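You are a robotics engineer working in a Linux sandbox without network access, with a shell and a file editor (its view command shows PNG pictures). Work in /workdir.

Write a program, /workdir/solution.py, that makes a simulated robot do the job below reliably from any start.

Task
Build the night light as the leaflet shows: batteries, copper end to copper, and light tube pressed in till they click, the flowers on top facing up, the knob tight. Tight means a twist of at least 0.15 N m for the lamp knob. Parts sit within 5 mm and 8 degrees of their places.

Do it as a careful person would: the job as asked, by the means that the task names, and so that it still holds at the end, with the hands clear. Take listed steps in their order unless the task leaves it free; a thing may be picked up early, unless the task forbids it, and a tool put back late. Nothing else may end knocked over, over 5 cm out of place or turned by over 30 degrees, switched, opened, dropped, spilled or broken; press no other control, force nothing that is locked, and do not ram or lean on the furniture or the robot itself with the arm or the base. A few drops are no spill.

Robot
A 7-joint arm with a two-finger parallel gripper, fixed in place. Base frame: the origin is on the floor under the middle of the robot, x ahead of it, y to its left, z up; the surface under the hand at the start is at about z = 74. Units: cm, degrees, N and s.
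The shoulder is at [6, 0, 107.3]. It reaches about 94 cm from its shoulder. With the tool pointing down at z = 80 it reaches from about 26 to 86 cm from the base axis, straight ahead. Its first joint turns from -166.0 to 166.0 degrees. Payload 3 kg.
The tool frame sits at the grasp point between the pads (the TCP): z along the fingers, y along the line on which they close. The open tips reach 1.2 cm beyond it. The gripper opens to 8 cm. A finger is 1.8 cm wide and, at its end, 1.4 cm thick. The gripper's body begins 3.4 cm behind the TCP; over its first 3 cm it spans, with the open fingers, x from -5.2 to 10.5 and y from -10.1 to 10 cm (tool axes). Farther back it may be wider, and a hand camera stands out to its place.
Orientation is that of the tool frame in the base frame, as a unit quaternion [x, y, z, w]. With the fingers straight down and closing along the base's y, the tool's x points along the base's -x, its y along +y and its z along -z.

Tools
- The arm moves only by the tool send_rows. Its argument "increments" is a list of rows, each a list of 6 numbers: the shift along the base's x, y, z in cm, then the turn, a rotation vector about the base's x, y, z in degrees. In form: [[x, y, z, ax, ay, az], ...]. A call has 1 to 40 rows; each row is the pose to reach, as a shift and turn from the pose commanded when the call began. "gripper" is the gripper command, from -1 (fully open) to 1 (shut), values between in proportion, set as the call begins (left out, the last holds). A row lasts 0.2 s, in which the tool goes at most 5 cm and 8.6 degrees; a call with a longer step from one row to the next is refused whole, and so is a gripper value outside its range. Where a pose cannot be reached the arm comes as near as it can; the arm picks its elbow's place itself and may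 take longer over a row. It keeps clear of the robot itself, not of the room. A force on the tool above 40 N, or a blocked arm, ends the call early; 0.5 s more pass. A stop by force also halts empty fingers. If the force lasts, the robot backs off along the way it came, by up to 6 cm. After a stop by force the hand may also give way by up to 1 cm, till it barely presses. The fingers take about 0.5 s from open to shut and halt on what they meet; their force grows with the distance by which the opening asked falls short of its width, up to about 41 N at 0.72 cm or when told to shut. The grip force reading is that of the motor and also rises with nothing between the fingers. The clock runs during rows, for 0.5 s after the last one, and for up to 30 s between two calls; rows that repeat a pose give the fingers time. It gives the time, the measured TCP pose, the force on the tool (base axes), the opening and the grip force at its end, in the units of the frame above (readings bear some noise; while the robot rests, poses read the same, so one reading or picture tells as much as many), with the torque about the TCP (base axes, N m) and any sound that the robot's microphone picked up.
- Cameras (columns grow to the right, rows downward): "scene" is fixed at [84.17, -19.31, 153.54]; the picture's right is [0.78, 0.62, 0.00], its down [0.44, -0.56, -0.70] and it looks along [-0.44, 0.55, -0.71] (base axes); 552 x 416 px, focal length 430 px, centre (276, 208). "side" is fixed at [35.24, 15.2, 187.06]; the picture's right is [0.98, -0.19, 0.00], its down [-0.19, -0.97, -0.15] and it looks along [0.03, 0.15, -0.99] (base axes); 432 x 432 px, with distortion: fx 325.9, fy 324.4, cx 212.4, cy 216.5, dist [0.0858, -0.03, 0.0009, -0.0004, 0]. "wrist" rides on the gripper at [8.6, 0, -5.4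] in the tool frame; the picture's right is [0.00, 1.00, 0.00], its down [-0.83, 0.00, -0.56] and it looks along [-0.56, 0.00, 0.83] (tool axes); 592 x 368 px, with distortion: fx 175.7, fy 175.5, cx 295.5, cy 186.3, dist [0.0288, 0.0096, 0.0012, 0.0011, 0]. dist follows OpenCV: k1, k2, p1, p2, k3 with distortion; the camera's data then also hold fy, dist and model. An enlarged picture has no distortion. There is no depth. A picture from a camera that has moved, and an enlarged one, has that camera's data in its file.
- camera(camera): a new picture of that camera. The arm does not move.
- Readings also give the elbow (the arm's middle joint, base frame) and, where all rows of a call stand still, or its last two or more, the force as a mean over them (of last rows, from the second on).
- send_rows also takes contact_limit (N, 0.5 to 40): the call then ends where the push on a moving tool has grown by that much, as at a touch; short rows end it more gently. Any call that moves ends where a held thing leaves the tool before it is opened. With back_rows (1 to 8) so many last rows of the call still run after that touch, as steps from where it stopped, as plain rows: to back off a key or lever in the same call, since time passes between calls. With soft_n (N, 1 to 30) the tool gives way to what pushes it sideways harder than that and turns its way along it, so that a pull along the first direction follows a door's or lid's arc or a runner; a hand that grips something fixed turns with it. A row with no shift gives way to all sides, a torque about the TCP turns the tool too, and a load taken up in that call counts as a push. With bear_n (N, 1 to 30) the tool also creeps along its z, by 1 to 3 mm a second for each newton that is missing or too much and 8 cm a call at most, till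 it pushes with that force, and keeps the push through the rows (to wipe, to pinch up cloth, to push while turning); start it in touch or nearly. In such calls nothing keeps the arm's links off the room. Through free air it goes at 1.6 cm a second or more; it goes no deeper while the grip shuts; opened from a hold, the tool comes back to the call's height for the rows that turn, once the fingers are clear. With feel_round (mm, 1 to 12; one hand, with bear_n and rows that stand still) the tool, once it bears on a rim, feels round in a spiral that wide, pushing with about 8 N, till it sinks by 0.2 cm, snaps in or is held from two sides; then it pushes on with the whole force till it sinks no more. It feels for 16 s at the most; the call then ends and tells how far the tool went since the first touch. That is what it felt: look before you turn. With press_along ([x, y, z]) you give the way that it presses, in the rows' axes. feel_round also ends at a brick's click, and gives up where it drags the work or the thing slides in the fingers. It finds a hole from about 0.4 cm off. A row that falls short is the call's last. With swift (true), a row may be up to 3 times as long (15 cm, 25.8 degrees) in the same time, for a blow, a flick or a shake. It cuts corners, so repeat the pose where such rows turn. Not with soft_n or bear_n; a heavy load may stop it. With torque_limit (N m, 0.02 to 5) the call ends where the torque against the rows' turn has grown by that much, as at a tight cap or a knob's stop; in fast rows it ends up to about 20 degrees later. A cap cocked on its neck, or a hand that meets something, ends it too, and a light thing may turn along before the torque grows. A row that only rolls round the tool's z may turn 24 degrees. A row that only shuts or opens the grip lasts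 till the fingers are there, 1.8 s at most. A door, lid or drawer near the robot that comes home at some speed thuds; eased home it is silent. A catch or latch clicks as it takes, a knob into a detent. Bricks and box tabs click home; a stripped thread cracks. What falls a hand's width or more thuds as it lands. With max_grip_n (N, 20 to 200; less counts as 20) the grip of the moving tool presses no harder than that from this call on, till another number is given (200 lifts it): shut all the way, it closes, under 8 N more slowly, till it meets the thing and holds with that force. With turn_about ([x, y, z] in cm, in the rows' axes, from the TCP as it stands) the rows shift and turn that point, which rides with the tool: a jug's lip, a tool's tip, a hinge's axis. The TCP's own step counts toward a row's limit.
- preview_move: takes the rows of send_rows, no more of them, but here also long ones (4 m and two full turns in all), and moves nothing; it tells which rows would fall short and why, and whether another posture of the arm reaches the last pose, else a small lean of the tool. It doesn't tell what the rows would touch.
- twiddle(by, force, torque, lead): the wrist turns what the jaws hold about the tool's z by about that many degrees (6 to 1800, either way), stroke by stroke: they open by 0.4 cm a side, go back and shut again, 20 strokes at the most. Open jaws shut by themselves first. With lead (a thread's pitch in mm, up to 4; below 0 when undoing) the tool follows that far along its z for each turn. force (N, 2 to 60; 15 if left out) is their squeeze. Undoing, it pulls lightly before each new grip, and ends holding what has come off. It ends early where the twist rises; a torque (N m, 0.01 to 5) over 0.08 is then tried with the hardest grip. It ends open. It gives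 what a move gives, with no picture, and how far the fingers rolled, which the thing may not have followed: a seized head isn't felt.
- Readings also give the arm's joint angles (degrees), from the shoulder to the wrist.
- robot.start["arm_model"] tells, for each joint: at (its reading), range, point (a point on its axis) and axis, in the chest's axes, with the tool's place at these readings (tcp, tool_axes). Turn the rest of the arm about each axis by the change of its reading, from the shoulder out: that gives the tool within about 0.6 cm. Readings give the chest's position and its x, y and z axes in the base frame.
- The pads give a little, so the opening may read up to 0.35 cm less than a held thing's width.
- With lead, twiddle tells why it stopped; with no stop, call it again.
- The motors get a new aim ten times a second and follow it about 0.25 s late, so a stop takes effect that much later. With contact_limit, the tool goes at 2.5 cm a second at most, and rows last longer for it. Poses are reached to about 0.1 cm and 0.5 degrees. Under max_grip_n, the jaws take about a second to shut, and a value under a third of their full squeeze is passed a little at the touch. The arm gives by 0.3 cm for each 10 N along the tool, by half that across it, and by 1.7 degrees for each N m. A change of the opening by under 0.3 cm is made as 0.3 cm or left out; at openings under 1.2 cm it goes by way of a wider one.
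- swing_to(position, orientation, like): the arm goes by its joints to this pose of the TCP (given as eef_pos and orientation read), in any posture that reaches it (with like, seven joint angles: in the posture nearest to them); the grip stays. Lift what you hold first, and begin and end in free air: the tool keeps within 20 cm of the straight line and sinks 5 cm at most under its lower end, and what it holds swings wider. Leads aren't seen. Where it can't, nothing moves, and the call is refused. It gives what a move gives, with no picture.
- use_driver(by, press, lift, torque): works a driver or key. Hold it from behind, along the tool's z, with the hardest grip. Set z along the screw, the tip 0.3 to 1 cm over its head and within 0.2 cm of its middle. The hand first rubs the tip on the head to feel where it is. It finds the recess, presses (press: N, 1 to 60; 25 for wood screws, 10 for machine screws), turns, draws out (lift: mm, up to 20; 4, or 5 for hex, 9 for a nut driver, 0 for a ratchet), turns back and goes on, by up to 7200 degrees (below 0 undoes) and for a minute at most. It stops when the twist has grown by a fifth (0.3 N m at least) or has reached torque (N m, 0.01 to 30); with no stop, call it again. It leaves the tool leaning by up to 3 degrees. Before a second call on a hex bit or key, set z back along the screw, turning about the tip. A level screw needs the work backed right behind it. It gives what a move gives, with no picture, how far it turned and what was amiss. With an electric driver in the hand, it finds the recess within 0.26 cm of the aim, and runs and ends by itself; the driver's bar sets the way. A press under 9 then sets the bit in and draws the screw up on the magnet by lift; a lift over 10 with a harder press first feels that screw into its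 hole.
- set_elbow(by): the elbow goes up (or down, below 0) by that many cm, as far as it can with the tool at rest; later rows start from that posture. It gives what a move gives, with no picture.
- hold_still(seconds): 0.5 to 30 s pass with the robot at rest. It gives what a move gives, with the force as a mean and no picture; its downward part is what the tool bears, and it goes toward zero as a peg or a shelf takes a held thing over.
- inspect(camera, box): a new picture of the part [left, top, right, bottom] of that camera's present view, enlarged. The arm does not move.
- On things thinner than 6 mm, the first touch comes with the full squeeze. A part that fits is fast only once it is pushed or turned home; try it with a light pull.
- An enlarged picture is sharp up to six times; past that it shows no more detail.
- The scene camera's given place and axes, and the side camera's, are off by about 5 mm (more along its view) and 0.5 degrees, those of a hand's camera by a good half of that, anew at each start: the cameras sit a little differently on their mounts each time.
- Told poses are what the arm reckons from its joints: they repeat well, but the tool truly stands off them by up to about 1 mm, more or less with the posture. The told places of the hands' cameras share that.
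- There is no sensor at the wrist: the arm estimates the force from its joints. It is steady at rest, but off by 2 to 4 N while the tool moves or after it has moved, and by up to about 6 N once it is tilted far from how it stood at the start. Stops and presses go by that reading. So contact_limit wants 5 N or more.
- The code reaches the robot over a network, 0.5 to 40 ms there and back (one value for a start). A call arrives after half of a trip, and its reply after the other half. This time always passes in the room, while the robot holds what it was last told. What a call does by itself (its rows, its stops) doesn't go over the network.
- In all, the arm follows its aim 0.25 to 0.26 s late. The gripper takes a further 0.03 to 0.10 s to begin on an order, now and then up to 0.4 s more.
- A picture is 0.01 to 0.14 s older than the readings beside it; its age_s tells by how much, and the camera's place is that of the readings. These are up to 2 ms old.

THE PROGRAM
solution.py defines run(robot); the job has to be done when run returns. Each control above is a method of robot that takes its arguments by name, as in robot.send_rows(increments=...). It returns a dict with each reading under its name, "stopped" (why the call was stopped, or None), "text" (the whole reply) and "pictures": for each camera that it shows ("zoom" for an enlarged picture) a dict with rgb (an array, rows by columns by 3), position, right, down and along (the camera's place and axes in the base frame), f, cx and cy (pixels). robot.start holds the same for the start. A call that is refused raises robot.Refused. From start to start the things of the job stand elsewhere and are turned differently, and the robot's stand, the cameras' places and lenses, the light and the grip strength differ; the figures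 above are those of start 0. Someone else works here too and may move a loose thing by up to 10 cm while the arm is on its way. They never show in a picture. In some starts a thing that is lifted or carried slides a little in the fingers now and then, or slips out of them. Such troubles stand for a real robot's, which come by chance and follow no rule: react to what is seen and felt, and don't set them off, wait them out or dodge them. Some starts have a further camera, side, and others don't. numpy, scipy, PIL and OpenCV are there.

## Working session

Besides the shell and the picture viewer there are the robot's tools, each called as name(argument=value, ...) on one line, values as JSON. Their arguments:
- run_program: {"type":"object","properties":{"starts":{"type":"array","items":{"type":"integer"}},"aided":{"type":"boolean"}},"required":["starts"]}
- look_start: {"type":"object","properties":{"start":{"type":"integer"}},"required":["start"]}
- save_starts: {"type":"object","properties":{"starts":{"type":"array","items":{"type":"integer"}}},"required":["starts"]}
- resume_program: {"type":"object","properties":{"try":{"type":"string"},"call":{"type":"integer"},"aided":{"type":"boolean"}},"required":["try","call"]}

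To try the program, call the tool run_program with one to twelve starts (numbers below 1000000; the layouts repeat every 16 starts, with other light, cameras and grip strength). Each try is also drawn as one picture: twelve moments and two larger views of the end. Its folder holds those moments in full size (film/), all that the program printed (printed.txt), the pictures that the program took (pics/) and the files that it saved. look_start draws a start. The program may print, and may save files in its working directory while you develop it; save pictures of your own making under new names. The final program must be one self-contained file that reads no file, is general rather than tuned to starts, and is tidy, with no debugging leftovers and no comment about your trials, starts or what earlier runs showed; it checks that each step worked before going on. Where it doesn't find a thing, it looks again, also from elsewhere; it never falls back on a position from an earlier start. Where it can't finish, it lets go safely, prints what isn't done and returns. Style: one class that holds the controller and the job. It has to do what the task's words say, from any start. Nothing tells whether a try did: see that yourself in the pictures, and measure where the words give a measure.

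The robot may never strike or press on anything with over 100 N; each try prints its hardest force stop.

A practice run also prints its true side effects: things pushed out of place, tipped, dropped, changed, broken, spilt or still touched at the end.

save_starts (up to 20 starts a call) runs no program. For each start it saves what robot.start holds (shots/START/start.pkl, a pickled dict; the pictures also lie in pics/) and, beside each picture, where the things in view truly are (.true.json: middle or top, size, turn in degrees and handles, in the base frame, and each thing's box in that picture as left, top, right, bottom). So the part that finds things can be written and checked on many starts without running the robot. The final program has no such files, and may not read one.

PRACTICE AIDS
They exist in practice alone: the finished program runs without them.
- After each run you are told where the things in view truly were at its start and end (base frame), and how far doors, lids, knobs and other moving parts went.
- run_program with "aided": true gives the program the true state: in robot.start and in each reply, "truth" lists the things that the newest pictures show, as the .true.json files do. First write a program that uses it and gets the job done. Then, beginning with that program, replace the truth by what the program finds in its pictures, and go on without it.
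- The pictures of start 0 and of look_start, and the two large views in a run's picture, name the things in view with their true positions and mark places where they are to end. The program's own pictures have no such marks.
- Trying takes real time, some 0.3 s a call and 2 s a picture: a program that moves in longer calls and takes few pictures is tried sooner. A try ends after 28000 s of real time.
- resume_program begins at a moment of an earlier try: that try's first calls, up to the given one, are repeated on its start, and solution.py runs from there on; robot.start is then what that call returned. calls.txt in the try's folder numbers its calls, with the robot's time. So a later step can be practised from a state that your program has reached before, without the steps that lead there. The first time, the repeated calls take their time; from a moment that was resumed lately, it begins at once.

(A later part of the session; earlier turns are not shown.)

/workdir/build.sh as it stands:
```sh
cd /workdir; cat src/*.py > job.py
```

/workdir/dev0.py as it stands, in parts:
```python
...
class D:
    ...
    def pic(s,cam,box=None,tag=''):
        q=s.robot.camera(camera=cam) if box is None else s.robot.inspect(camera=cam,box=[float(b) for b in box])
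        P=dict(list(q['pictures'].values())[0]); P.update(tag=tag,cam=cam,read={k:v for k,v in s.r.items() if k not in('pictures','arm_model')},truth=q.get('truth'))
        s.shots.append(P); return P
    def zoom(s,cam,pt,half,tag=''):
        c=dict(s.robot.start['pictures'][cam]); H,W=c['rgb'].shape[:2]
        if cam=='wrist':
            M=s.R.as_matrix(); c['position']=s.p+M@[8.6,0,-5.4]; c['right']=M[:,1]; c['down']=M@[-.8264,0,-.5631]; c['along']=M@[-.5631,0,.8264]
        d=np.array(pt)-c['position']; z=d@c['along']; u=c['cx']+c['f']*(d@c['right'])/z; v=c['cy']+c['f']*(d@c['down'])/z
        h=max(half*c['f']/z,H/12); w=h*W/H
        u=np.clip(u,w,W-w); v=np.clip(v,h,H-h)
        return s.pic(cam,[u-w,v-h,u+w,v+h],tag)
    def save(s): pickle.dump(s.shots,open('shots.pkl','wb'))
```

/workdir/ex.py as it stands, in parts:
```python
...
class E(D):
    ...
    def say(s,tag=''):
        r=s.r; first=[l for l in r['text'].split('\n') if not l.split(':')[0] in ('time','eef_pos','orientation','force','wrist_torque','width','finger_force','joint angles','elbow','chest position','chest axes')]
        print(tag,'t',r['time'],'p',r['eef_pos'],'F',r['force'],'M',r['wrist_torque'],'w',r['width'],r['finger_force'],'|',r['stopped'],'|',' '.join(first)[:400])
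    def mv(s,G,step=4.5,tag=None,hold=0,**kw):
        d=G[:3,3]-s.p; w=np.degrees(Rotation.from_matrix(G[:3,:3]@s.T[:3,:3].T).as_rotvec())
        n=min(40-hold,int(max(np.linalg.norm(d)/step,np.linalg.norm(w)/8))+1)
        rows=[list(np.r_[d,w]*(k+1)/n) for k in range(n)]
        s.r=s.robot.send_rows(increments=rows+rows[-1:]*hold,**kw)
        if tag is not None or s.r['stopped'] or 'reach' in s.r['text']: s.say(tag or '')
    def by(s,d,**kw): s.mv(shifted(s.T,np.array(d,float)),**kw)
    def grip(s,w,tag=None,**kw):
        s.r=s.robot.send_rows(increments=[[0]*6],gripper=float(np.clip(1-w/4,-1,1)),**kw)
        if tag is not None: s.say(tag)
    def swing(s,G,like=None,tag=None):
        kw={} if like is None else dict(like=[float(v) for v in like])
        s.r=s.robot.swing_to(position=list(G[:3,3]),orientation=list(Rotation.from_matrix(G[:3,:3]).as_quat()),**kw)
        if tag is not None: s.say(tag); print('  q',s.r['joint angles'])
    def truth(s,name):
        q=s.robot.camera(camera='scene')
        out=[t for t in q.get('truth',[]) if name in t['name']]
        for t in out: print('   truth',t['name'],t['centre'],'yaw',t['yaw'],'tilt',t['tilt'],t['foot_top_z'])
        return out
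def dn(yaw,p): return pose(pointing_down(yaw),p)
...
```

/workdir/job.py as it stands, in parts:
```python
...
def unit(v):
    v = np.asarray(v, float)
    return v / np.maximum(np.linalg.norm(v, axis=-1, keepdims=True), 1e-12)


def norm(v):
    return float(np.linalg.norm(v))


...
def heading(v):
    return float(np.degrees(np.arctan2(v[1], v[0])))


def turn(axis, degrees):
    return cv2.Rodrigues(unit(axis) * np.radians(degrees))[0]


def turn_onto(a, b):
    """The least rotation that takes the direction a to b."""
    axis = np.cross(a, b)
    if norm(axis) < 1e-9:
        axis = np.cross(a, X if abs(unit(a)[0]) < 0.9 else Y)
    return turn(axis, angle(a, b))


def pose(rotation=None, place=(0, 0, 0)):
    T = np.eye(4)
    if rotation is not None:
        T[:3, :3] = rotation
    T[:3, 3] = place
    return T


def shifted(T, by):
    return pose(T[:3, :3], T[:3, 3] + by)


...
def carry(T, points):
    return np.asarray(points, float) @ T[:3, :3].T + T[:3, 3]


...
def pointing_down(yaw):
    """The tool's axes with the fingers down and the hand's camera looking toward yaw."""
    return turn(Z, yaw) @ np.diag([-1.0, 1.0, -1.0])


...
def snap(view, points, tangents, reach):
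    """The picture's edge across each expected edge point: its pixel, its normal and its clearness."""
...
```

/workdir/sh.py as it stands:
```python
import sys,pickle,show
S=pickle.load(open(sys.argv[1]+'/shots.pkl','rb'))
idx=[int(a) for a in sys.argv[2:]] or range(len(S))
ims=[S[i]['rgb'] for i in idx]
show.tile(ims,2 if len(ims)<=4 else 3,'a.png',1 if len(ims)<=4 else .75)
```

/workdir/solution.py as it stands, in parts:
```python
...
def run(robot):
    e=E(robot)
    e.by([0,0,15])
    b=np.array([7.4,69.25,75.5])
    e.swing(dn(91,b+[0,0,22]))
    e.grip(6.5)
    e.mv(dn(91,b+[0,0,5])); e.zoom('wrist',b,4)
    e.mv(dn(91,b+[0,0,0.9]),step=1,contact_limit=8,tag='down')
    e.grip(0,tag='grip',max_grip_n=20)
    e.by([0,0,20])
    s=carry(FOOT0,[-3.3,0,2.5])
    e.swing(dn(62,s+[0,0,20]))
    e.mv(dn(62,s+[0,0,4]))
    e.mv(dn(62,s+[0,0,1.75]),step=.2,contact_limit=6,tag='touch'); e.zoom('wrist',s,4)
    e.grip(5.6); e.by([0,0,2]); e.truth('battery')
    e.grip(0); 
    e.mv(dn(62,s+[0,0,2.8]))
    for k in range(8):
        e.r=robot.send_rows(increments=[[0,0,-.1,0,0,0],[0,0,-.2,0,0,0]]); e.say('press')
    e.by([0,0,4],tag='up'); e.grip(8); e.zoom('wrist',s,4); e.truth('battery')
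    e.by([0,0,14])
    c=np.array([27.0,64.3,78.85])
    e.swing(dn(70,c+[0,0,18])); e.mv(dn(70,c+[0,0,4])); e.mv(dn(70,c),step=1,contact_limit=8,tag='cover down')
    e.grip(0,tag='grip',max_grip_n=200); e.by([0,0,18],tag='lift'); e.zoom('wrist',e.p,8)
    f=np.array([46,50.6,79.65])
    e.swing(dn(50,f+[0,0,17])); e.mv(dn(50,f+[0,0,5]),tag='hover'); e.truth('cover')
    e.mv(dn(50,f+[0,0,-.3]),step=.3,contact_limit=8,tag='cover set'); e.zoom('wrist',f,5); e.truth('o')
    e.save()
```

```bash
cd /workdir && python3 - <<'EOF'
s=open('dev0.py').read()
s=s.replace("c=dict(s.robot.start['pictures'][cam]); H,W=c['rgb'].shape[:2]","c=dict(f=175.7,cx=295.5,cy=186.3) if cam=='wrist' else dict(s.robot.camera(camera=cam)['pictures'][cam]); H,W=(368,592) if cam=='wrist' else c['rgb'].shape[:2]")
open('dev0.py','w').write(s)
s=open('solution.py').read()
s=s.replace("""    e.mv(dn(91,b+[0,0,5])); e.zoom('wrist',b,4)
    e.mv(dn(91,b+[0,0,0.9]),step=1,contact_limit=8,tag='down')""","""    e.truth('battery')
    e.mv(dn(91,b+[0,0,5])); t=[t for t in e.truth('battery') if t['centre'][0]<30][0]; b=np.array(t['centre']); y=(t['yaw']+180+90)%360-90
    e.mv(dn(y,b+[0,0,5])); e.zoom('wrist',b,4)
    e.mv(dn(y,b+[0,0,0.9]),step=1,contact_limit=8,tag='down')""")
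open('solution.py','w').write(s)
EOF
cat runs/010_start0/calls.txt | tail -5
```

```text
24 29.6 s camera
25 30.9 s send_rows
26 32.3 s swing_to
27 33.5 s send_rows
28 35.0 s send_rows
```

resume_program(try="009_start0", call=24, aided=true)

```text
start 0: the program ran to its end; ended at 83 s after 45 calls; force stops 1, the hardest at 50 N; side effects: lamp cover is still touched; picture: runs/011_start0/film.png
truly, at the start (base frame, cm): lamp foot middle [46.0, 50.6, 76.7], turned -118.0 degrees; battery cover middle [27.0, 64.3, 76.7], turned 143.0 degrees; red ring middle [55.2, 15.3, 75.7], turned 160.0 degrees; mirror disc middle [64.7, 10.0, 81.2], turned -44.0 degrees; orange ring middle [59.4, 42.2, 74.9], turned 59.0 degrees; mirror disc middle [68.6, 14.1, 81.2], turned -44.0 degrees; yellow ring middle [60.2, 7.7, 75.4], turned 100.0 degrees; mirror disc middle [72.5, 18.1, 81.2], turned -44.0 degrees; green ring middle [62.7, 31.6, 75.7], turned 0.0 degrees; mirror disc middle [76.4, 22.1, 81.2], turned -44.0 degrees; blue ring middle [57.6, 20.6, 75.7], turned 24.0 degrees; violet flower disc middle [80.3, 26.2, 81.2], turned -44.0 degrees; fibre washer middle [10.5, 64.2, 75.9], turned -49.0 degrees; lamp battery middle [3.9, 63.1, 75.5], turned -20.0 degrees; lamp battery middle [7.4, 69.3, 75.5], turned -89.0 degrees; light tube middle [18.6, 57.3, 81.3], turned -49.0 degrees
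truly, at the end (base frame, cm): lamp foot middle [46.1, 50.7, 76.7], turned -119.0 degrees; battery cover middle [48.0, 54.6, 78.0], turned -121.0 degrees; red ring middle [55.2, 15.3, 75.7], turned 160.0 degrees; mirror disc middle [64.7, 10.0, 81.2], turned -44.0 degrees; orange ring middle [59.4, 42.2, 74.9], turned 59.0 degrees; mirror disc middle [68.6, 14.1, 81.2], turned -44.0 degrees; yellow ring middle [60.2, 7.7, 75.4], turned 100.0 degrees; mirror disc middle [72.5, 18.1, 81.2], turned -44.0 degrees; green ring middle [62.7, 31.6, 75.7], turned 0.0 degrees; mirror disc middle [76.4, 22.1, 81.2], turned -44.0 degrees; blue ring middle [57.6, 20.6, 75.7], turned 24.0 degrees; violet flower disc middle [80.3, 26.2, 81.2], turned -44.0 degrees; fibre washer middle [10.5, 64.2, 75.9], turned -49.0 degrees; lamp battery middle [44.5, 47.8, 76.6], turned -118.0 degrees; lamp battery middle [2.1, 63.2, 75.5], turned 3.0 degrees; light tube middle [18.6, 57.3, 81.3], turned -49.0 degrees
 of: [150.0, -230.0] stops so far: 1, the hardest at 50 N
up t 64.8 p [47.71, 53.64, 83.93] F [-0.9, -0.2, 0.3] M [-0.03, -0.12, -0.08] w 0.0 0.0 | None | joints allow a turn about the tool's z of: [150.0, -230.0] stops so far: 1, the hardest at 50 N
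   truth battery cover [48.0, 54.6, 78.0] yaw -121.0 tilt 23 [73.6, 82.5]
   truth lamp battery [44.5, 47.8, 76.6] yaw -118.0 tilt 8 [75.8, 77.4]
   truth lamp battery [2.1, 63.2, 75.5] yaw 3.0 tilt 114 [74.6, 76.4]
cover down t 73.7 p [26.94, 64.32, 78.85] F [-1.5, -0.9, 0.0] M [0.01, -0.17, -0.02] w 8.0 0.1 | None | joints allow a turn about the tool's z of: [140.0, -240.0] stops so far: 1, the hardest at 50 N
grip t 74.8 p [26.94, 64.32, 78.86] F [-1.6, -0.7, -0.1] M [-0.02, -0.19, -0.02] w 0.0 31.5 | None | mean force: [-1.62, -0.8, -0.07] joints allow a turn about the tool's z of: [140.0, -240.0] stops so far: 1, the hardest at 50 N
lift t 76.4 p [26.97, 64.31, 96.81] F [0.6, -0.4, -0.7] M [0.05, 0.01, -0.09] w 0.0 31.7 | None | joints allow a turn about the tool's z of: [110.0, -240.0] stops so far: 1, the hardest at 50 N
hover t 80.2 p [46.0, 50.55, 84.67] F [-0.2, -0.2, 1.3] M [-0.02, -0.07, -0.05] w 0.0 32.2 | None | joints allow a turn about the tool's z of: [150.0, -240.0] stops so far: 1, the hardest at 50 N
   truth battery cover [48.0, 54.6, 78.0] yaw -121.0 tilt 23 [73.6, 82.5]
cover set t 83.2 p [46.05, 50.61, 81.98] F [-1.5, -0.5, 1.8] M [0.05, -0.06, -0.03] w 0.0 32.4 | stopped in row 12: the force on the tool changed by as much as was asked; the commanded pose now lies on the row's line, as far along as the tool got | joints allow a turn about the tool's z of: [150.0, -240.0] stops so far: 1, the hardest at 50 N stopped in row 12: the force on the tool changed by as much as was asked; the commanded pose now lies on the row's line, as far along as the tool got
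   truth lamp foot [46.1, 50.7, 76.7] yaw -119.0 tilt 0 [74.0, 79.5]
   truth battery cover [48.0, 54.6, 78.0] yaw -121.0 tilt 23 [73.5, 82.5]
   truth mirror disc [64.7, 10.0, 81.2] yaw -44.0 tilt 90 [75.0, 87.4]
   truth orange ring [59.4, 42.2, 74.9] yaw 59.0 tilt 0 [74.0, 75.8]
   truth mirror disc [68.6, 14.1, 81.2] yaw -44.0 tilt 90 [75.0, 87.4]
   truth yellow ring [60.2, 7.7, 75.4] yaw 100.0 tilt 24 [73.8, 77.0]
   truth mirror disc [72.5, 18.1, 81.2] yaw -44.0 tilt 90 [75.0, 87.4]
   truth mirror disc [76.4, 22.1, 81.2] yaw -44.0 tilt 90 [75.0, 87.4]
   truth violet flower disc [80.3, 26.2, 81.2] yaw -44.0 tilt 90 [75.0, 87.4]
```

```bash
cd /workdir && python3 sh.py runs/011_start0 && head -22 runs/011_start0/printed.txt | cut -c1-200
```

```text
   truth battery cover [27.0, 64.3, 76.7] yaw 143.0 tilt 0 [74.8, 78.6]
   truth lamp battery [44.4, 47.7, 76.6] yaw -118.0 tilt 8 [75.8, 77.4]
   truth lamp battery [7.4, 69.2, 75.5] yaw -89.0 tilt 9 [74.7, 76.3]
   truth battery cover [27.0, 64.3, 76.7] yaw 143.0 tilt 0 [74.8, 78.6]
   truth lamp battery [44.4, 47.7, 76.6] yaw -118.0 tilt 8 [75.8, 77.4]
   truth lamp battery [5.6, 65.1, 75.5] yaw -170.0 tilt 86 [74.8, 76.3]
down t 41.1 p [27.03, 64.34, 78.44] F [-1.2, -0.2, 1.7] M [0.05, -0.01, -0.13] w 6.51 0.0 | stopped in row 4: the force on the tool changed by as much as was asked; the commanded pose now lies on the 
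grip t 43.0 p [27.03, 64.33, 78.46] F [-0.7, -0.1, 0.9] M [0.06, -0.02, -0.12] w 3.46 18.3 | None | mean force: [-0.78, -0.16, 1.04] joints allow a turn about the tool's z of: [40.0, -350.0]
touch t 50.3 p [47.49, 53.58, 80.72] F [0.1, -0.1, 2.4] M [0.04, 0.01, -0.02] w 3.44 16.8 | stopped in row 3: the force on the tool changed by as much as was asked; the commanded pose now lies on the 
   truth battery cover [47.9, 54.5, 78.0] yaw -121.0 tilt 23 [73.6, 82.5]
   truth lamp battery [44.4, 47.7, 76.6] yaw -118.0 tilt 8 [75.8, 77.4]
   truth lamp battery [2.1, 63.2, 75.5] yaw 3.0 tilt 114 [74.6, 76.4]
 t 56.3 p [47.75, 53.57, 81.72] F [-1.3, -2.6, 5.1] M [-0.2, 0.01, -0.06] w 0.0 0.1 | stopped in row 1: the force on the tool passed its limit at 50 N (the readings are from after the stop); the comma
press t 57.3 p [47.74, 53.57, 81.72] F [-1.8, -4.4, 8.3] M [-0.22, 0.01, -0.05] w 0.0 0.0 | None | joints allow a turn about the tool's z of: [150.0, -230.0] stops so far: 1, the hardest at 50 N
press t 58.2 p [47.74, 53.57, 81.71] F [-3.0, -6.0, 12.2] M [-0.21, 0.03, -0.07] w 0.0 0.1 | None | joints allow a turn about the tool's z of: [150.0, -230.0] stops so far: 1, the hardest at 50 N
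press t 59.2 p [47.75, 53.57, 81.71] F [-3.9, -7.5, 16.0] M [-0.23, 0.07, -0.05] w 0.0 0.1 | None | joints allow a turn about the tool's z of: [150.0, -230.0] stops so far: 1, the hardest at 50 N
press t 60.1 p [47.75, 53.57, 81.71] F [-5.1, -9.0, 19.7] M [-0.22, 0.07, -0.06] w 0.0 0.1 | None | joints allow a turn about the tool's z of: [150.0, -230.0] stops so far: 1, the hardest at 50 N
press t 61.1 p [47.75, 53.57, 81.71] F [-6.2, -10.6, 23.9] M [-0.24, 0.11, -0.03] w 0.0 0.4 | None | joints allow a turn about the tool's z of: [150.0, -230.0] stops so far: 1, the hardest at 50 N
press t 62.0 p [47.76, 53.58, 81.7] F [-7.3, -12.3, 27.5] M [-0.23, 0.13, -0.02] w 0.0 0.4 | None | joints allow a turn about the tool's z of: [150.0, -230.0] stops so far: 1, the hardest at 50 N
press t 63.0 p [47.76, 53.58, 81.7] F [-8.5, -13.8, 31.7] M [-0.24, 0.15, -0.04] w 0.0 0.3 | None | joints allow a turn about the tool's z of: [150.0, -230.0] stops so far: 1, the hardest at 50 N
press t 63.9 p [47.76, 53.58, 81.7] F [-9.4, -15.1, 35.3] M [-0.27, 0.18, -0.04] w 0.0 0.5 | None | joints allow a turn about the tool's z of: [150.0, -230.0] stops so far: 1, the hardest at 50 N
up t 64.8 p [47.71, 53.64, 83.93] F [-0.9, -0.2, 0.3] M [-0.03, -0.12, -0.08] w 0.0 0.0 | None | joints allow a turn about the tool's z of: [150.0, -230.0] stops so far: 1, the hardest at 50 N
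```

View /workdir/a.png

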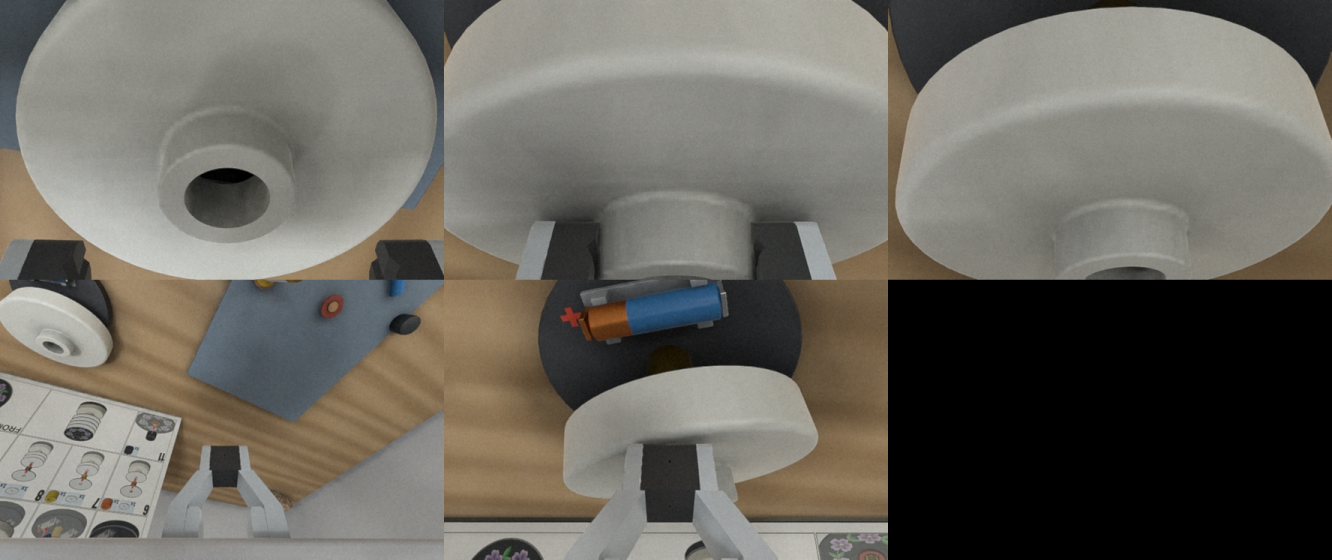

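```bash
cd /workdir && python3 - <<'EOF'
s=open('solution.py').read()
s=s.replace("""    e.truth('battery')
    e.mv(dn(91,b+[0,0,5])); t=[t for t in e.truth('battery') if t['centre'][0]<30][0];""","""    e.mv(dn(91,b+[0,0,5]))
    for k in range(4): robot.hold_still(seconds=1); e.truth('lamp battery')
    t=[t for t in e.truth('lamp battery') if t['centre'][0]<30][0];""").replace("e.truth('battery')","e.truth('lamp battery')").replace("e.truth('o')","e.truth('cover')")
open('solution.py','w').write(s)
s=open('ex.py').read()
s=s.replace("'chest axes')]","'chest axes') and not l.startswith(('joints allow','stopped in','stops so far'))]").replace("r['stopped'],'|'","(r['stopped'] or '')[:70],'|'")
open('ex.py','w').write(s)
EOF
```

```text
(no output)
```

resume_program(try="009_start0", call=24, aided=true)

```text
start 0: the program ran to its end; ended at 88 s after 52 calls; force stops 0; side effects: none; picture: runs/012_start0/film.png
truly, at the start (base frame, cm): lamp foot middle [46.0, 50.6, 76.7], turned -118.0 degrees; battery cover middle [27.0, 64.3, 76.7], turned 143.0 degrees; red ring middle [55.2, 15.3, 75.7], turned 160.0 degrees; mirror disc middle [64.7, 10.0, 81.2], turned -44.0 degrees; orange ring middle [59.4, 42.2, 74.9], turned 59.0 degrees; mirror disc middle [68.6, 14.1, 81.2], turned -44.0 degrees; yellow ring middle [60.2, 7.7, 75.4], turned 100.0 degrees; mirror disc middle [72.5, 18.1, 81.2], turned -44.0 degrees; green ring middle [62.7, 31.6, 75.7], turned 0.0 degrees; mirror disc middle [76.4, 22.1, 81.2], turned -44.0 degrees; blue ring middle [57.6, 20.6, 75.7], turned 24.0 degrees; violet flower disc middle [80.3, 26.2, 81.2], turned -44.0 degrees; fibre washer middle [10.5, 64.2, 75.9], turned -49.0 degrees; lamp battery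 middle [3.9, 63.1, 75.5], turned -20.0 degrees; lamp battery middle [7.4, 69.3, 75.5], turned -89.0 degrees; light tube middle [18.6, 57.3, 81.3], turned -49.0 degrees
truly, at the end (base frame, cm): lamp foot middle [46.0, 50.6, 76.7], turned -118.0 degrees; battery cover middle [27.2, 64.3, 76.7], turned 142.0 degrees; red ring middle [55.2, 15.3, 75.7], turned 160.0 degrees; mirror disc middle [64.7, 10.0, 81.2], turned -44.0 degrees; orange ring middle [59.4, 42.2, 74.9], turned 59.0 degrees; mirror disc middle [68.6, 14.1, 81.2], turned -44.0 degrees; yellow ring middle [60.2, 7.7, 75.4], turned 100.0 degrees; mirror disc middle [72.5, 18.1, 81.2], turned -44.0 degrees; green ring middle [62.7, 31.6, 75.7], turned 0.0 degrees; mirror disc middle [76.4, 22.1, 81.2], turned -44.0 degrees; blue ring middle [57.6, 20.6, 75.7], turned 24.0 degrees; violet flower disc middle [80.3, 26.2, 81.2], turned -44.0 degrees; fibre washer middle [10.5, 64.2, 75.9], turned -49.0 degrees; lamp battery middle [44.4, 47.7, 76.6], turned -118.0 degrees; lamp battery middle [47.6, 53.5, 76.6], turned -118.0 degrees; light tube middle [18.6, 57.3, 81.3], turned -49.0 degrees
8 [75.8, 77.4]
   truth lamp battery [2.1, 63.2, 75.5] yaw 3.0 tilt 114 [74.6, 76.4]
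   truth lamp battery [44.4, 47.7, 76.6] yaw -118.0 tilt 8 [75.8, 77.4]
   truth lamp battery [2.1, 63.2, 75.5] yaw 3.0 tilt 114 [74.6, 76.4]
down t 46.5 p [2.2, 63.22, 76.32] F [-0.5, -0.7, 0.9] M [0.11, 0.0, -0.15] w 6.51 0.0 |  | 
grip t 47.8 p [2.2, 63.21, 76.33] F [-0.4, -0.9, 0.9] M [0.12, 0.01, -0.15] w 4.98 19.2 |  | mean force: [-0.5, -0.87, 0.92]
touch t 56.2 p [47.59, 53.52, 78.25] F [0.0, 0.3, 0.4] M [-0.14, -0.09, 0.05] w 4.98 18.3 |  | 
   truth lamp battery [44.4, 47.7, 76.6] yaw -118.0 tilt 8 [75.8, 77.4]
   truth lamp battery [47.6, 53.6, 77.2] yaw -117.0 tilt 113 [76.3, 78.2]
press t 62.7 p [47.52, 53.51, 79.15] F [-0.1, -0.2, 1.0] M [0.11, 0.13, -0.06] w 0.0 11.3 |  | 
press t 63.6 p [47.52, 53.56, 79.07] F [-0.2, -0.9, 3.6] M [0.07, 0.16, -0.09] w 0.0 11.4 |  | 
press t 64.6 p [47.54, 53.58, 79.01] F [0.8, -0.5, 5.2] M [0.05, 0.13, -0.07] w 0.0 11.1 |  | 
press t 65.5 p [47.56, 53.58, 78.85] F [0.7, -0.6, 6.0] M [-0.04, 0.08, -0.09] w 0.0 11.3 |  | 
press t 66.5 p [47.57, 53.57, 78.64] F [0.1, -0.4, 5.6] M [-0.02, 0.0, -0.08] w 0.0 11.2 |  | 
press t 67.4 p [47.57, 53.6, 78.57] F [-0.4, -1.0, 7.8] M [-0.02, 0.01, -0.06] w 0.0 12.2 |  | 
press t 68.4 p [47.59, 53.65, 78.56] F [-2.2, -2.5, 13.0] M [-0.04, -0.05, -0.07] w 0.0 11.1 |  | 
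press t 69.3 p [47.6, 53.65, 78.56] F [-1.9, -0.8, 13.9] M [0.0, -0.03, -0.09] w 0.0 11.2 |  | 
up t 70.2 p [47.48, 53.54, 81.63] F [-0.8, -0.9, 0.6] M [0.05, 0.03, -0.01] w 0.0 11.4 |  | 
   truth lamp battery [44.4, 47.7, 76.6] yaw -118.0 tilt 8 [75.8, 77.4]
   truth lamp battery [47.6, 53.5, 76.6] yaw -118.0 tilt 131 [75.6, 77.6]
cover down t 77.5 p [26.99, 64.31, 78.86] F [-1.5, -0.5, -0.2] M [0.01, -0.14, -0.12] w 7.98 0.2 |  | 
grip t 78.6 p [26.99, 64.29, 78.85] F [-1.3, -0.6, -0.2] M [-0.04, -0.11, -0.13] w 3.4 41.1 |  | mean force: [-1.46, -0.41, -0.31]
lift t 79.8 p [26.91, 64.3, 89.95] F [-0.7, -0.3, 0.8] M [-0.02, 0.03, -0.24] w 0.0 24.6 | stopped in row 4: the held thing left the tool; the commanded pose is  | 
hover t 83.6 p [46.1, 50.52, 84.79] F [-1.0, -1.0, 0.4] M [0.1, 0.1, -0.16] w 0.0 24.1 |  | 
   truth battery cover [27.2, 64.3, 76.7] yaw 142.0 tilt 0 [74.8, 78.6]
cover set t 87.7 p [46.06, 50.6, 80.76] F [-1.2, -0.5, 0.8] M [-0.03, 0.06, -0.12] w 0.0 23.5 | stopped in row 17: the force on the tool changed by as much as was ask | 
   truth battery cover [27.2, 64.3, 76.7] yaw 142.0 tilt 0 [74.8, 78.6]
```

```bash
cd /workdir && grep -n heard runs/012_start0/printed.txt | cut -c1-250; tail -32 runs/012_start0/calls.txt | tr '\n' ';'; python3 - <<'EOF'
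import pickle
S=pickle.load(open('runs/012_start0/shots.pkl','rb'))
print(S[3]['read']['text']); print(S[3]['read'].keys())
S=pickle.load(open('runs/009_start0/shots.pkl','rb'))
print(S[5]['read']['text'])
EOF
python3 sh.py runs/012_start0 0 1 2 3
```

```text
45 56.2 s send_rows;46 56.3 s inspect;47 57.3 s send_rows;48 58.2 s send_rows;49 58.2 s camera;50 61.0 s send_rows;51 61.7 s send_rows;52 62.7 s send_rows;53 63.6 s send_rows;54 64.6 s send_rows;55 65.5 s send_rows;56 66.5 s send_rows;57 67.4 s send_rows;58 68.4 s send_rows;59 69.3 s send_rows;60 70.2 s send_rows;61 71.4 s send_rows;62 71.4 s inspect;63 71.5 s camera;64 72.8 s send_rows;65 74.0 s swing_to;66 75.3 s send_rows;67 77.5 s send_rows;68 78.6 s send_rows;69 79.8 s send_rows;70 79.8 s inspect;71 81.7 s swing_to;72 83.6 s send_rows;73 83.7 s camera;74 87.7 s send_rows;75 87.7 s inspect;76 87.8 s camera;time: 79.8
eef_pos: [26.91, 64.3, 89.95]
orientation: [-0.573, 0.82, -0.001, -0.001]
force: [-0.7, -0.3, 0.8]
wrist_torque: [-0.02, 0.03, -0.24]
width: 0.0
finger_force: 24.6
joint angles: [78.0, 33.5, -7.0, 96.9, 5.0, 50.1, -0.9]
elbow: [12.01, 23.52, 129.09]
joints allow a turn about the tool's z of: [140.0, -240.0]
chest position: [-0.01, -0.02, 107.28]
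chest axes: [[1.0, 0.0, 0.0], [0.0, 1.0, 0.0], [0.0, 0.0, 1.0]]
stopped in row 4: the held thing left the tool; the commanded pose is now the measured one
dict_keys(['stopped', 'text', 'time', 'eef_pos', 'orientation', 'force', 'wrist_torque', 'width', 'finger_force', 'joint angles', 'elbow', "joints allow a turn about the tool's z of", 'chest position', 'chest axes', 'stopped in row 4', 'truth'])
time: 29.5
eef_pos: [44.5, 47.66, 81.75]
orientation: [-0.515, 0.857, 0.001, -0.002]
force: [-0.1, -1.0, 0.1]
mean force: [-0.11, -1.14, 0.05]
wrist_torque: [-0.04, 0.03, -0.09]
width: 8.0
finger_force: 0.1
joint angles: [51.6, 32.6, -0.6, 112.9, 0.8, 34.6, -11.6]
elbow: [20.89, 18.8, 129.49]
joints allow a turn about the tool's z of: [160.0, -230.0]
chest position: [-0.01, -0.02, 107.28]
chest axes: [[1.0, 0.0, 0.0], [0.0, 1.0, 0.0], [0.0, 0.0, 1.0]]
```

View /workdir/a.png

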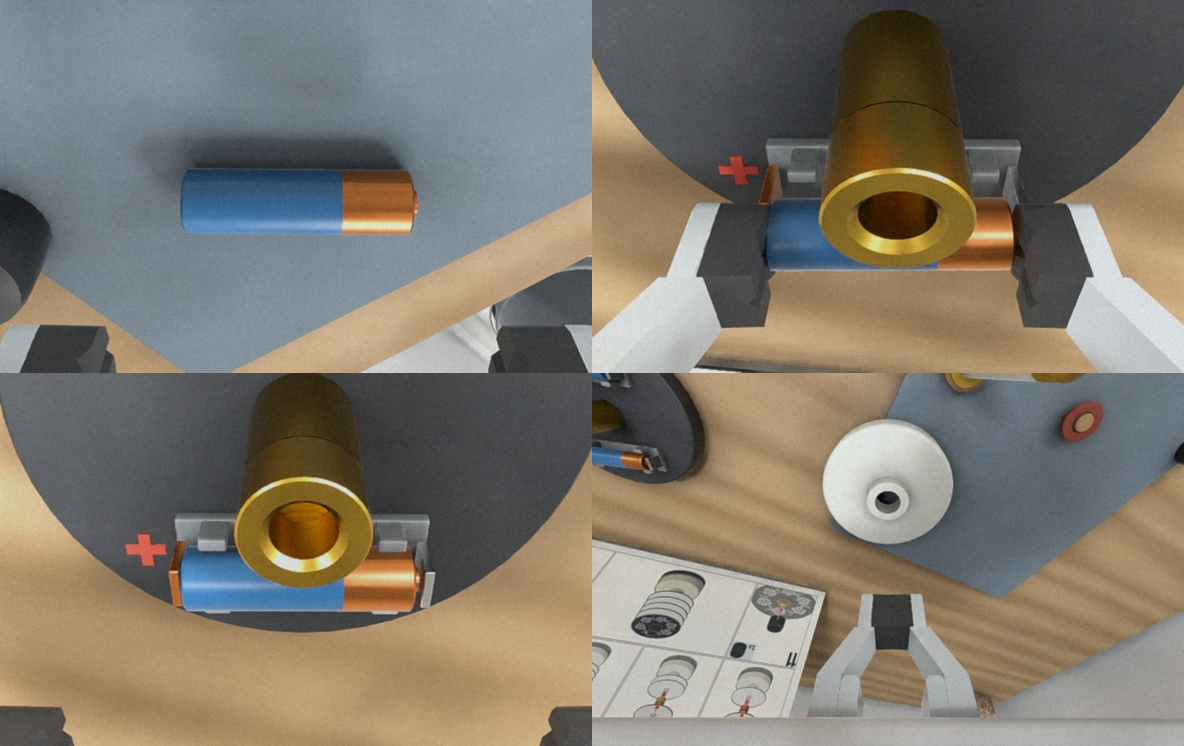

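```bash
cd /workdir
cat > solution.py <<'EOF'
import sys; sys.path.insert(0,'/workdir')
from ex import *
def run(robot):
    e=E(robot)
    e.grip(6)
    c=np.array([27.2,64.3,78.7])
    e.mv(dn(70,c+[0,0,4])); e.mv(dn(70,c),step=1,contact_limit=8,tag='cover down')
    e.grip(0,tag='grip',max_grip_n=200); e.by([0,0,18],tag='lift'); e.zoom('wrist',e.p,8)
    f=np.array([46,50.6,79.5])
    e.swing(dn(50,f+[0,0,17])); e.mv(dn(50,f+[0,0,5]),tag='hover'); e.truth('cover')
    e.mv(dn(50,f+[0,0,-.3]),step=.3,contact_limit=8,tag='cover set'); e.zoom('wrist',f,5); e.truth('cover')
    e.grip(5,tag='open'); e.by([0,0,5]); e.zoom('wrist',f,5); e.truth('cover'); e.by([0,0,16])
    t=np.array([18.6,57.3,85.0])
    e.swing(dn(70,t+[0,0,14])); e.mv(dn(70,t+[0,0,5])); e.truth('tube'); e.mv(dn(70,t),step=1,contact_limit=8,tag='tube down')
    e.grip(0,tag='grip'); e.by([0,0,2.5],step=.5,tag='lift'); e.by([0,0,12],tag='lift'); e.zoom('wrist',e.p+[0,0,-4],7)
    s=np.array([46,50.6,88.2])
    e.swing(dn(50,s+[0,0,10])); e.mv(dn(50,s+[0,0,2.2]),tag='hover'); e.truth('tube'); e.zoom('wrist',s+[0,0,-8.5],3)
    e.mv(dn(50,s+[0,0,0]),step=.15,contact_limit=6,tag='tube touch'); e.truth('tube')
    for k in range(8):
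        e.r=robot.send_rows(increments=[[0,0,-.1,0,0,0],[0,0,-.2,0,0,0]]); e.say('press')
        if 'heard' in e.r['text'] or e.r['force'][2]>28: break
    e.truth('tube'); e.zoom('wrist',s+[0,0,-8.5],3)
    e.save()
EOF
```

```text
(no output)
```

resume_program(try="012_start0", call=69, aided=true)

```text
start 0: the program ran to its end; ended at 121 s after 37 calls; force stops 0; side effects: lamp tube is still touched; picture: runs/013_start0/film.png
truly, at the start (base frame, cm): lamp foot middle [46.0, 50.6, 76.7], turned -118.0 degrees; battery cover middle [27.0, 64.3, 76.7], turned 143.0 degrees; red ring middle [55.2, 15.3, 75.7], turned 160.0 degrees; mirror disc middle [64.7, 10.0, 81.2], turned -44.0 degrees; orange ring middle [59.4, 42.2, 74.9], turned 59.0 degrees; mirror disc middle [68.6, 14.1, 81.2], turned -44.0 degrees; yellow ring middle [60.2, 7.7, 75.4], turned 100.0 degrees; mirror disc middle [72.5, 18.1, 81.2], turned -44.0 degrees; green ring middle [62.7, 31.6, 75.7], turned 0.0 degrees; mirror disc middle [76.4, 22.1, 81.2], turned -44.0 degrees; blue ring middle [57.6, 20.6, 75.7], turned 24.0 degrees; violet flower disc middle [80.3, 26.2, 81.2], turned -44.0 degrees; fibre washer middle [10.5, 64.2, 75.9], turned -49.0 degrees; lamp battery middle [3.9, 63.1, 75.5], turned -20.0 degrees; lamp battery middle [7.4, 69.3, 75.5], turned -89.0 degrees; light tube middle [18.6, 57.3, 81.3], turned -49.0 degrees
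truly, at the end (base frame, cm): lamp foot middle [46.0, 50.6, 76.7], turned -118.0 degrees; battery cover middle [46.0, 50.6, 77.5], turned 122.0 degrees; red ring middle [55.2, 15.3, 75.7], turned 160.0 degrees; mirror disc middle [64.7, 10.0, 81.2], turned -44.0 degrees; orange ring middle [59.4, 42.2, 74.9], turned 59.0 degrees; mirror disc middle [68.6, 14.1, 81.2], turned -44.0 degrees; yellow ring middle [60.2, 7.7, 75.4], turned 100.0 degrees; mirror disc middle [72.5, 18.1, 81.2], turned -44.0 degrees; green ring middle [62.7, 31.6, 75.7], turned 0.0 degrees; mirror disc middle [76.4, 22.1, 81.2], turned -44.0 degrees; blue ring middle [57.6, 20.6, 75.7], turned 24.0 degrees; violet flower disc middle [80.3, 26.2, 81.2], turned -44.0 degrees; fibre washer middle [10.5, 64.2, 75.9], turned -49.0 degrees; lamp battery middle [47.6, 53.5, 76.6], turned -118.0 degrees; light tube middle [46.0, 50.7, 84.6], turned -69.0 degrees; lamp knob middle [0.2, 70.5, 75.8], turned 109.0 degrees
cover down t 86.2 p [27.22, 64.29, 78.67] F [-0.8, -0.6, -0.6] M [0.07, -0.02, -0.15] w 6.01 0.0 |  | 
grip t 87.6 p [27.2, 64.29, 78.66] F [-1.0, -0.5, -0.7] M [0.06, -0.02, -0.16] w 3.4 40.5 |  | mean force: [-1.07, -0.69, -0.59]
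lift t 89.2 p [27.21, 64.32, 96.64] F [-0.5, -0.6, -0.7] M [0.01, -0.04, -0.13] w 3.4 41.1 |  | 
hover t 91.7 p [45.93, 50.62, 84.46] F [-0.9, 0.6, 0.4] M [-0.1, -0.12, -0.06] w 3.4 41.0 |  | 
   truth battery cover [45.9, 50.5, 82.5] yaw 123.0 tilt 0 [80.6, 84.4]
cover set t 95.9 p [46.04, 50.67, 79.47] F [1.1, 0.1, 4.1] M [0.24, -0.14, -0.11] w 3.4 41.1 |  | 
   truth battery cover [46.0, 50.6, 77.5] yaw 122.0 tilt 0 [75.6, 79.5]
open t 97.4 p [46.04, 50.67, 79.46] F [-0.7, -0.6, 0.4] M [0.05, -0.06, -0.03] w 5.02 0.1 |  | mean force: [-0.59, -0.6, 0.51]
   truth battery cover [46.0, 50.6, 77.5] yaw 122.0 tilt 0 [75.6, 79.4]
   truth light tube [18.6, 57.3, 81.3] yaw -49.0 tilt 0 [75.1, 87.5]
tube down t 106.3 p [18.6, 57.23, 84.98] F [0.2, -0.6, 0.9] M [0.07, -0.03, 0.06] w 5.02 0.1 |  | 
grip t 107.4 p [18.61, 57.23, 84.98] F [0.2, -0.6, 0.8] M [0.07, -0.04, 0.06] w 1.3 41.2 |  | mean force: [0.2, -0.64, 0.82]
lift t 109.2 p [18.58, 57.2, 87.45] F [-0.6, -0.5, 0.0] M [-0.04, -0.11, -0.12] w 1.3 40.5 |  | 
lift t 110.3 p [18.6, 57.26, 99.51] F [0.2, -1.7, -1.0] M [0.13, -0.05, -0.08] w 1.32 41.1 |  | 
hover t 113.5 p [45.94, 50.62, 90.51] F [-0.8, -0.6, 0.1] M [0.03, -0.09, -0.05] w 1.32 41.5 |  | 
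   truth light tube [46.0, 50.7, 86.8] yaw -69.0 tilt 0 [80.6, 93.1]
tube touch t 117.3 p [45.96, 50.62, 88.38] F [-1.2, -1.6, 4.7] M [-0.03, 0.07, -0.08] w 1.32 40.9 |  | 
   truth light tube [46.0, 50.7, 84.7] yaw -69.0 tilt 0 [78.5, 90.9]
press t 118.3 p [45.98, 50.65, 88.38] F [-1.9, -2.3, 8.0] M [-0.04, 0.13, -0.07] w 1.32 40.9 |  | 
press t 119.3 p [46.0, 50.67, 88.37] F [-2.0, -2.9, 10.4] M [-0.05, 0.13, -0.08] w 1.32 40.8 |  | 
press t 120.2 p [46.04, 50.71, 88.35] F [-2.5, -3.0, 13.4] M [-0.09, 0.15, -0.11] w 1.32 40.9 |  | 
press t 121.2 p [46.0, 50.62, 88.28] F [-4.8, -7.3, 16.5] M [0.1, -0.02, 0.08] w 1.32 40.8 |  | heard: snap
   truth light tube [46.0, 50.6, 84.6] yaw -69.0 tilt 0 [78.4, 90.8]
```

```bash
cd /workdir
cat > src/e_arm.py <<'EOF'
# ---------------------------------------------------------------- the arm

def arm_of(start):
    model = start["arm_model"]
    chest = pose(np.transpose(start["chest axes"]), start["chest position"])
    axes = Rotation.from_matrix(np.transpose(model["tool_axes"])).as_matrix()
    return SimpleNamespace(at=np.array(model["at"]), range=np.array(model["range"]), points=carry(chest, model["point"]),
                           axes=unit(np.array(model["axis"]) @ chest[:3, :3].T), tool=chest @ pose(axes, model["tcp"]))


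def arm_at(arm, joints):
    """The tool's pose at these joint angles, and a point and the direction of each joint's axis."""
    turns = Rotation.from_rotvec(arm.axes * np.radians(joints - arm.at)[:, None]).as_matrix()
    R, t, points, axes = np.eye(3), np.zeros(3), np.zeros((7, 3)), np.zeros((7, 3))
    for i, step in enumerate(turns):
        points[i], axes[i] = R @ arm.points[i] + t, R @ arm.axes[i]
        R = R @ step
        t = points[i] - R @ arm.points[i]
    return pose(R, t) @ arm.tool, points, axes


def joints_for(arm, goal, joints=None):
    """Joint angles that reach goal with the elbow up and well within their ranges, or None."""
    low, high = arm.range[:, 0] + 6, arm.range[:, 1] - 6
    low[3], high[3] = 42, min(high[3], 162)
    fresh = joints is None
    if fresh:
        bearing = heading(goal[:3, 3] - 20 * goal[:3, 2] - arm.points[0])
        sideways = goal[:3, 2] @ turn(Z, bearing)[:, 1]
        joints = np.array([bearing, 25, 0, 105, 90 * sideways, 50 + 25 * abs(sideways), 0])
        T = arm_at(arm, joints)[0]
        across = turn_onto(T[:3, 2], goal[:3, 2]) @ T[:3, :2]
        joints[6] = (heading(goal[:3, 0] @ across) - low[6] + 22) % 360 + low[6] - 22
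    joints = np.clip(joints, low, high)
    for _ in range(30):
        T, points, axes = arm_at(arm, joints)
        miss = np.r_[(goal[:3, 3] - T[:3, 3]) / 30, cv2.Rodrigues(goal[:3, :3] @ T[:3, :3].T)[0][:, 0]]
        if norm(miss) < 1e-3:
            return joints
        J = np.vstack([np.cross(axes, T[:3, 3] - points).T / 30, axes.T])
        free = np.where((joints <= low) | (joints >= high), 0.02, 1.0) * (1, 1, 0.15, 1, 1, 1, 1)
        step = free * (J.T @ np.linalg.solve((J * free) @ J.T + 1e-4 * np.eye(6), miss))
        joints = np.clip(joints + np.degrees(step) / max(1, 2.5 * norm(step)), low, high)
    return None


def arm_balls(arm, joints):
    """Middles and radii of balls that cover the forearm and the wrist."""
    tool, points, axes = arm_at(arm, joints)
    elbow, wrist, forearm, side = points[3], points[5], axes[4], axes[5]
    links = [(elbow, wrist, 6.0), (wrist + 7.5 * side, wrist + 4 * side - 18 * forearm, 5.7),
             (wrist, carry(tool, -21 * Z), 5.7), (carry(tool, -25 * Z), carry(tool, -13 * Z), 5.2)]
    return np.vstack([np.c_[np.linspace(a, b, 6), np.full(6, radius)] for a, b, radius in links])
EOF
sh build.sh; python3 - <<'EOF'
from job import *
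import pickle,time
s=pickle.load(open('shots/0/start.pkl','rb')); arm=arm_of(s)
print(arm_at(arm,np.array([78.0, 33.5, -7.0, 96.9, 5.0, 50.1, -0.9]))[0][:3,3],'want 26.91, 64.3, 89.95')
t=time.time()
for yaw in range(-180,180,45): 
    q=joints_for(arm,pose(pointing_down(yaw),(46,50.6,80))); print(yaw,None if q is None else q.round())
print(time.time()-t)
np.set_printoptions(suppress=True,linewidth=150)
for r in (57,68,78):
 f=np.array([6,0,86.5])+r*turn(Z,50)[:,0]
 for h in (30,45,60,75,90,105):
  for up in (1,-1):
    z=turn(Z,50+h)[:,0]; y=up*Z; G=pose(np.column_stack([np.cross(y,z),y,z]),f-5.7*z)
    q=joints_for(arm,G); b=None if q is None else arm_balls(arm,q)
    print(r,h,up,None if q is None else (q.round(),(b[:,2]-b[:,3]).min().round(1)))
EOF
```

```text
[26.97107219 64.25507347 89.92333005] want 26.91, 64.3, 89.95
-180 [  52.   39.   -0.  105.   -0.   36. -128.]
-135 [  52.   39.   -0.  105.   -0.   36. -173.]
-90 [  30.   42.   23.  104.  -25.   39. -203.]
-45 [ 52.  39.  -0. 105.  -0.  36.  97.]
0 [ 52.  39.  -0. 105.  -0.  36.  52.]
45 [ 52.  39.  -0. 105.  -0.  36.   7.]
90 [ 52.  39.  -0. 105.  -0.  36. -38.]
135 [ 52.  39.  -0. 105.  -0.  36. -83.]
0.027226686477661133
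57 30 1 (array([ 28.,  27.,   2., 144., 129.,  83., -83.]), np.float64(80.8))
57 30 -1 None
57 45 1 (array([ 24.,  31.,   1., 135., 109.,  85., -77.]), np.float64(80.8))
57 45 -1 None
57 60 1 (array([ 22.,  36.,   1., 124.,  92.,  89., -70.]), np.float64(80.8))
57 60 -1 None
57 75 1 (array([ 22.,  43.,   0., 110.,  78.,  96., -63.]), np.float64(80.8))
57 75 -1 (array([ -42.,   92.,   69.,  116.,    3.,   52., -203.]), np.float64(80.8))
57 90 1 (array([ 23.,  51.,   1.,  94.,  67., 105., -58.]), np.float64(80.8))
57 90 -1 (array([ -31.,   89.,   68.,   99.,    4.,   73., -203.]), np.float64(80.8))
57 105 1 (array([ 24.,  62.,   1.,  74.,  59., 116., -52.]), np.float64(80.8))
57 105 -1 None
68 30 1 (array([ 33.,  35.,   3., 125., 133.,  75., -77.]), np.float64(80.8))
68 30 -1 None
68 45 1 (array([ 29.,  40.,   2., 116., 113.,  79., -68.]), np.float64(80.8))
68 45 -1 None
68 60 1 (array([ 27.,  46.,   1., 103.,  96.,  86., -60.]), np.float64(80.8))
68 60 -1 None
68 75 1 (array([ 26.,  55.,   0.,  87.,  83.,  95., -52.]), np.float64(80.8))
68 75 -1 (array([ -23.,   93.,   71.,   92.,    9.,   58., -203.]), np.float64(80.8))
68 90 1 (array([ 26.,  69.,   1.,  62.,  74., 107., -43.]), np.float64(80.8))
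68 90 -1 (array([  -8.,   91.,   65.,   66.,   13.,   84., -203.]), np.float64(80.8))
68 105 1 None
68 105 -1 None
78 30 1 (array([ 36.,  45.,   3., 105., 133.,  66., -70.]), np.float64(80.8))
78 30 -1 None
78 45 1 (array([ 33.,  51.,   2.,  95., 114.,  73., -59.]), np.float64(80.8))
78 45 -1 None
78 60 1 (array([ 31.,  59.,   1.,  79.,  98.,  82., -49.]), np.float64(80.8))
78 60 -1 None
78 75 1 (array([ 29.,  75.,   1.,  51.,  86.,  94., -36.]), np.float64(80.8))
78 75 -1 (array([   2.,   92.,   65.,   55.,   21.,   72., -203.]), np.float64(80.8))
78 90 1 None
78 90 -1 None
78 105 1 None
78 105 -1 None
```

```bash
cd /workdir && cat >> ex.py <<'EOF'
ARM=arm_of(pickle.load(open('/workdir/shots/0/start.pkl','rb')))
def level(h,p):
    z=turn(Z,h)[:,0]; return pose(np.column_stack([np.cross(Z,z),Z,z]),np.array(p)-5.7*z)
def sw(e,G,tag=None): e.swing(G,like=joints_for(ARM,G),tag=tag)
def ring(e,p,yaw=20,pics=False,name='ring'):
    p=np.array(p,float); e.grip(5)
    sw(e,dn(yaw,[p[0],p[1],97])); e.mv(dn(yaw,p+[0,0,5])); e.mv(dn(yaw,p+[0,0,.6]),step=1,contact_limit=8)
    e.grip(0,tag='grip'); e.by([0,0,21],tag='lift')
    if pics: e.zoom('wrist',e.p,3)
    t=np.array([46,50.6,90.75])
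    sw(e,dn(50,t+[0,0,7])); e.mv(dn(50,t+[0,0,2.5]));  e.mv(dn(50,t+[0,0,2.5]))
    if pics: e.zoom('wrist',t+[0,0,1],3)
    e.mv(dn(50,t+[0,0,-2.6]),step=.4,contact_limit=6,tag='ring on')
    e.grip(4,tag='open'); e.by([0,0,8],tag='up'); e.truth(name)
    if pics: e.zoom('wrist',t+[0,0,-8],6)
def disc(e,p,z,pics=False):
    p=np.array([p[0],p[1],86.9]); e.grip(2.5)
    sw(e,dn(136,p+[0,0,10])); e.mv(dn(136,p+[0,0,3]))
    if pics: e.zoom('wrist',p+[0,0,-5.7],7)
    e.mv(dn(136,p),step=1,contact_limit=8); e.grip(0,tag='grip'); e.by([0,0,3],step=.7,tag='lift'); e.by([0,0,13],tag='lift')
    if pics: e.pic('wrist',[196,20,396,330])
    t=np.array([46,50.6,90.75])
    sw(e,level(100,t+[0,0,9]),tag='level'); e.mv(level(100,t+[0,0,1.5])); e.mv(level(100,t+[0,0,1.5]),tag='hover'); e.truth('disc')
    if pics: e.pic('wrist',[196,90,396,260]); e.zoom('scene',t,14)
    e.mv(level(100,[46,50.6,z]),step=.4,contact_limit=6,tag='disc on')
    e.grip(1.2,tag='open'); e.truth('disc'); e.mv(shifted(e.T,-4*e.T[:3,2]),step=.7,tag='back'); e.by([0,0,12]); e.truth('disc')
    if pics: e.zoom('scene',t,14)
EOF
cat > solution.py <<'EOF'
import sys; sys.path.insert(0,'/workdir')
from ex import *
def run(robot):
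    e=E(robot)
    e.grip(4); e.by([0,0,9],tag='up'); e.truth('tube')
    ring(e,(55.2,15.3,75.7),yaw=-44,pics=True,name='red')
    disc(e,(64.7,10.0),85.6,pics=True)
    e.save()
EOF
```

```text
(no output)
```

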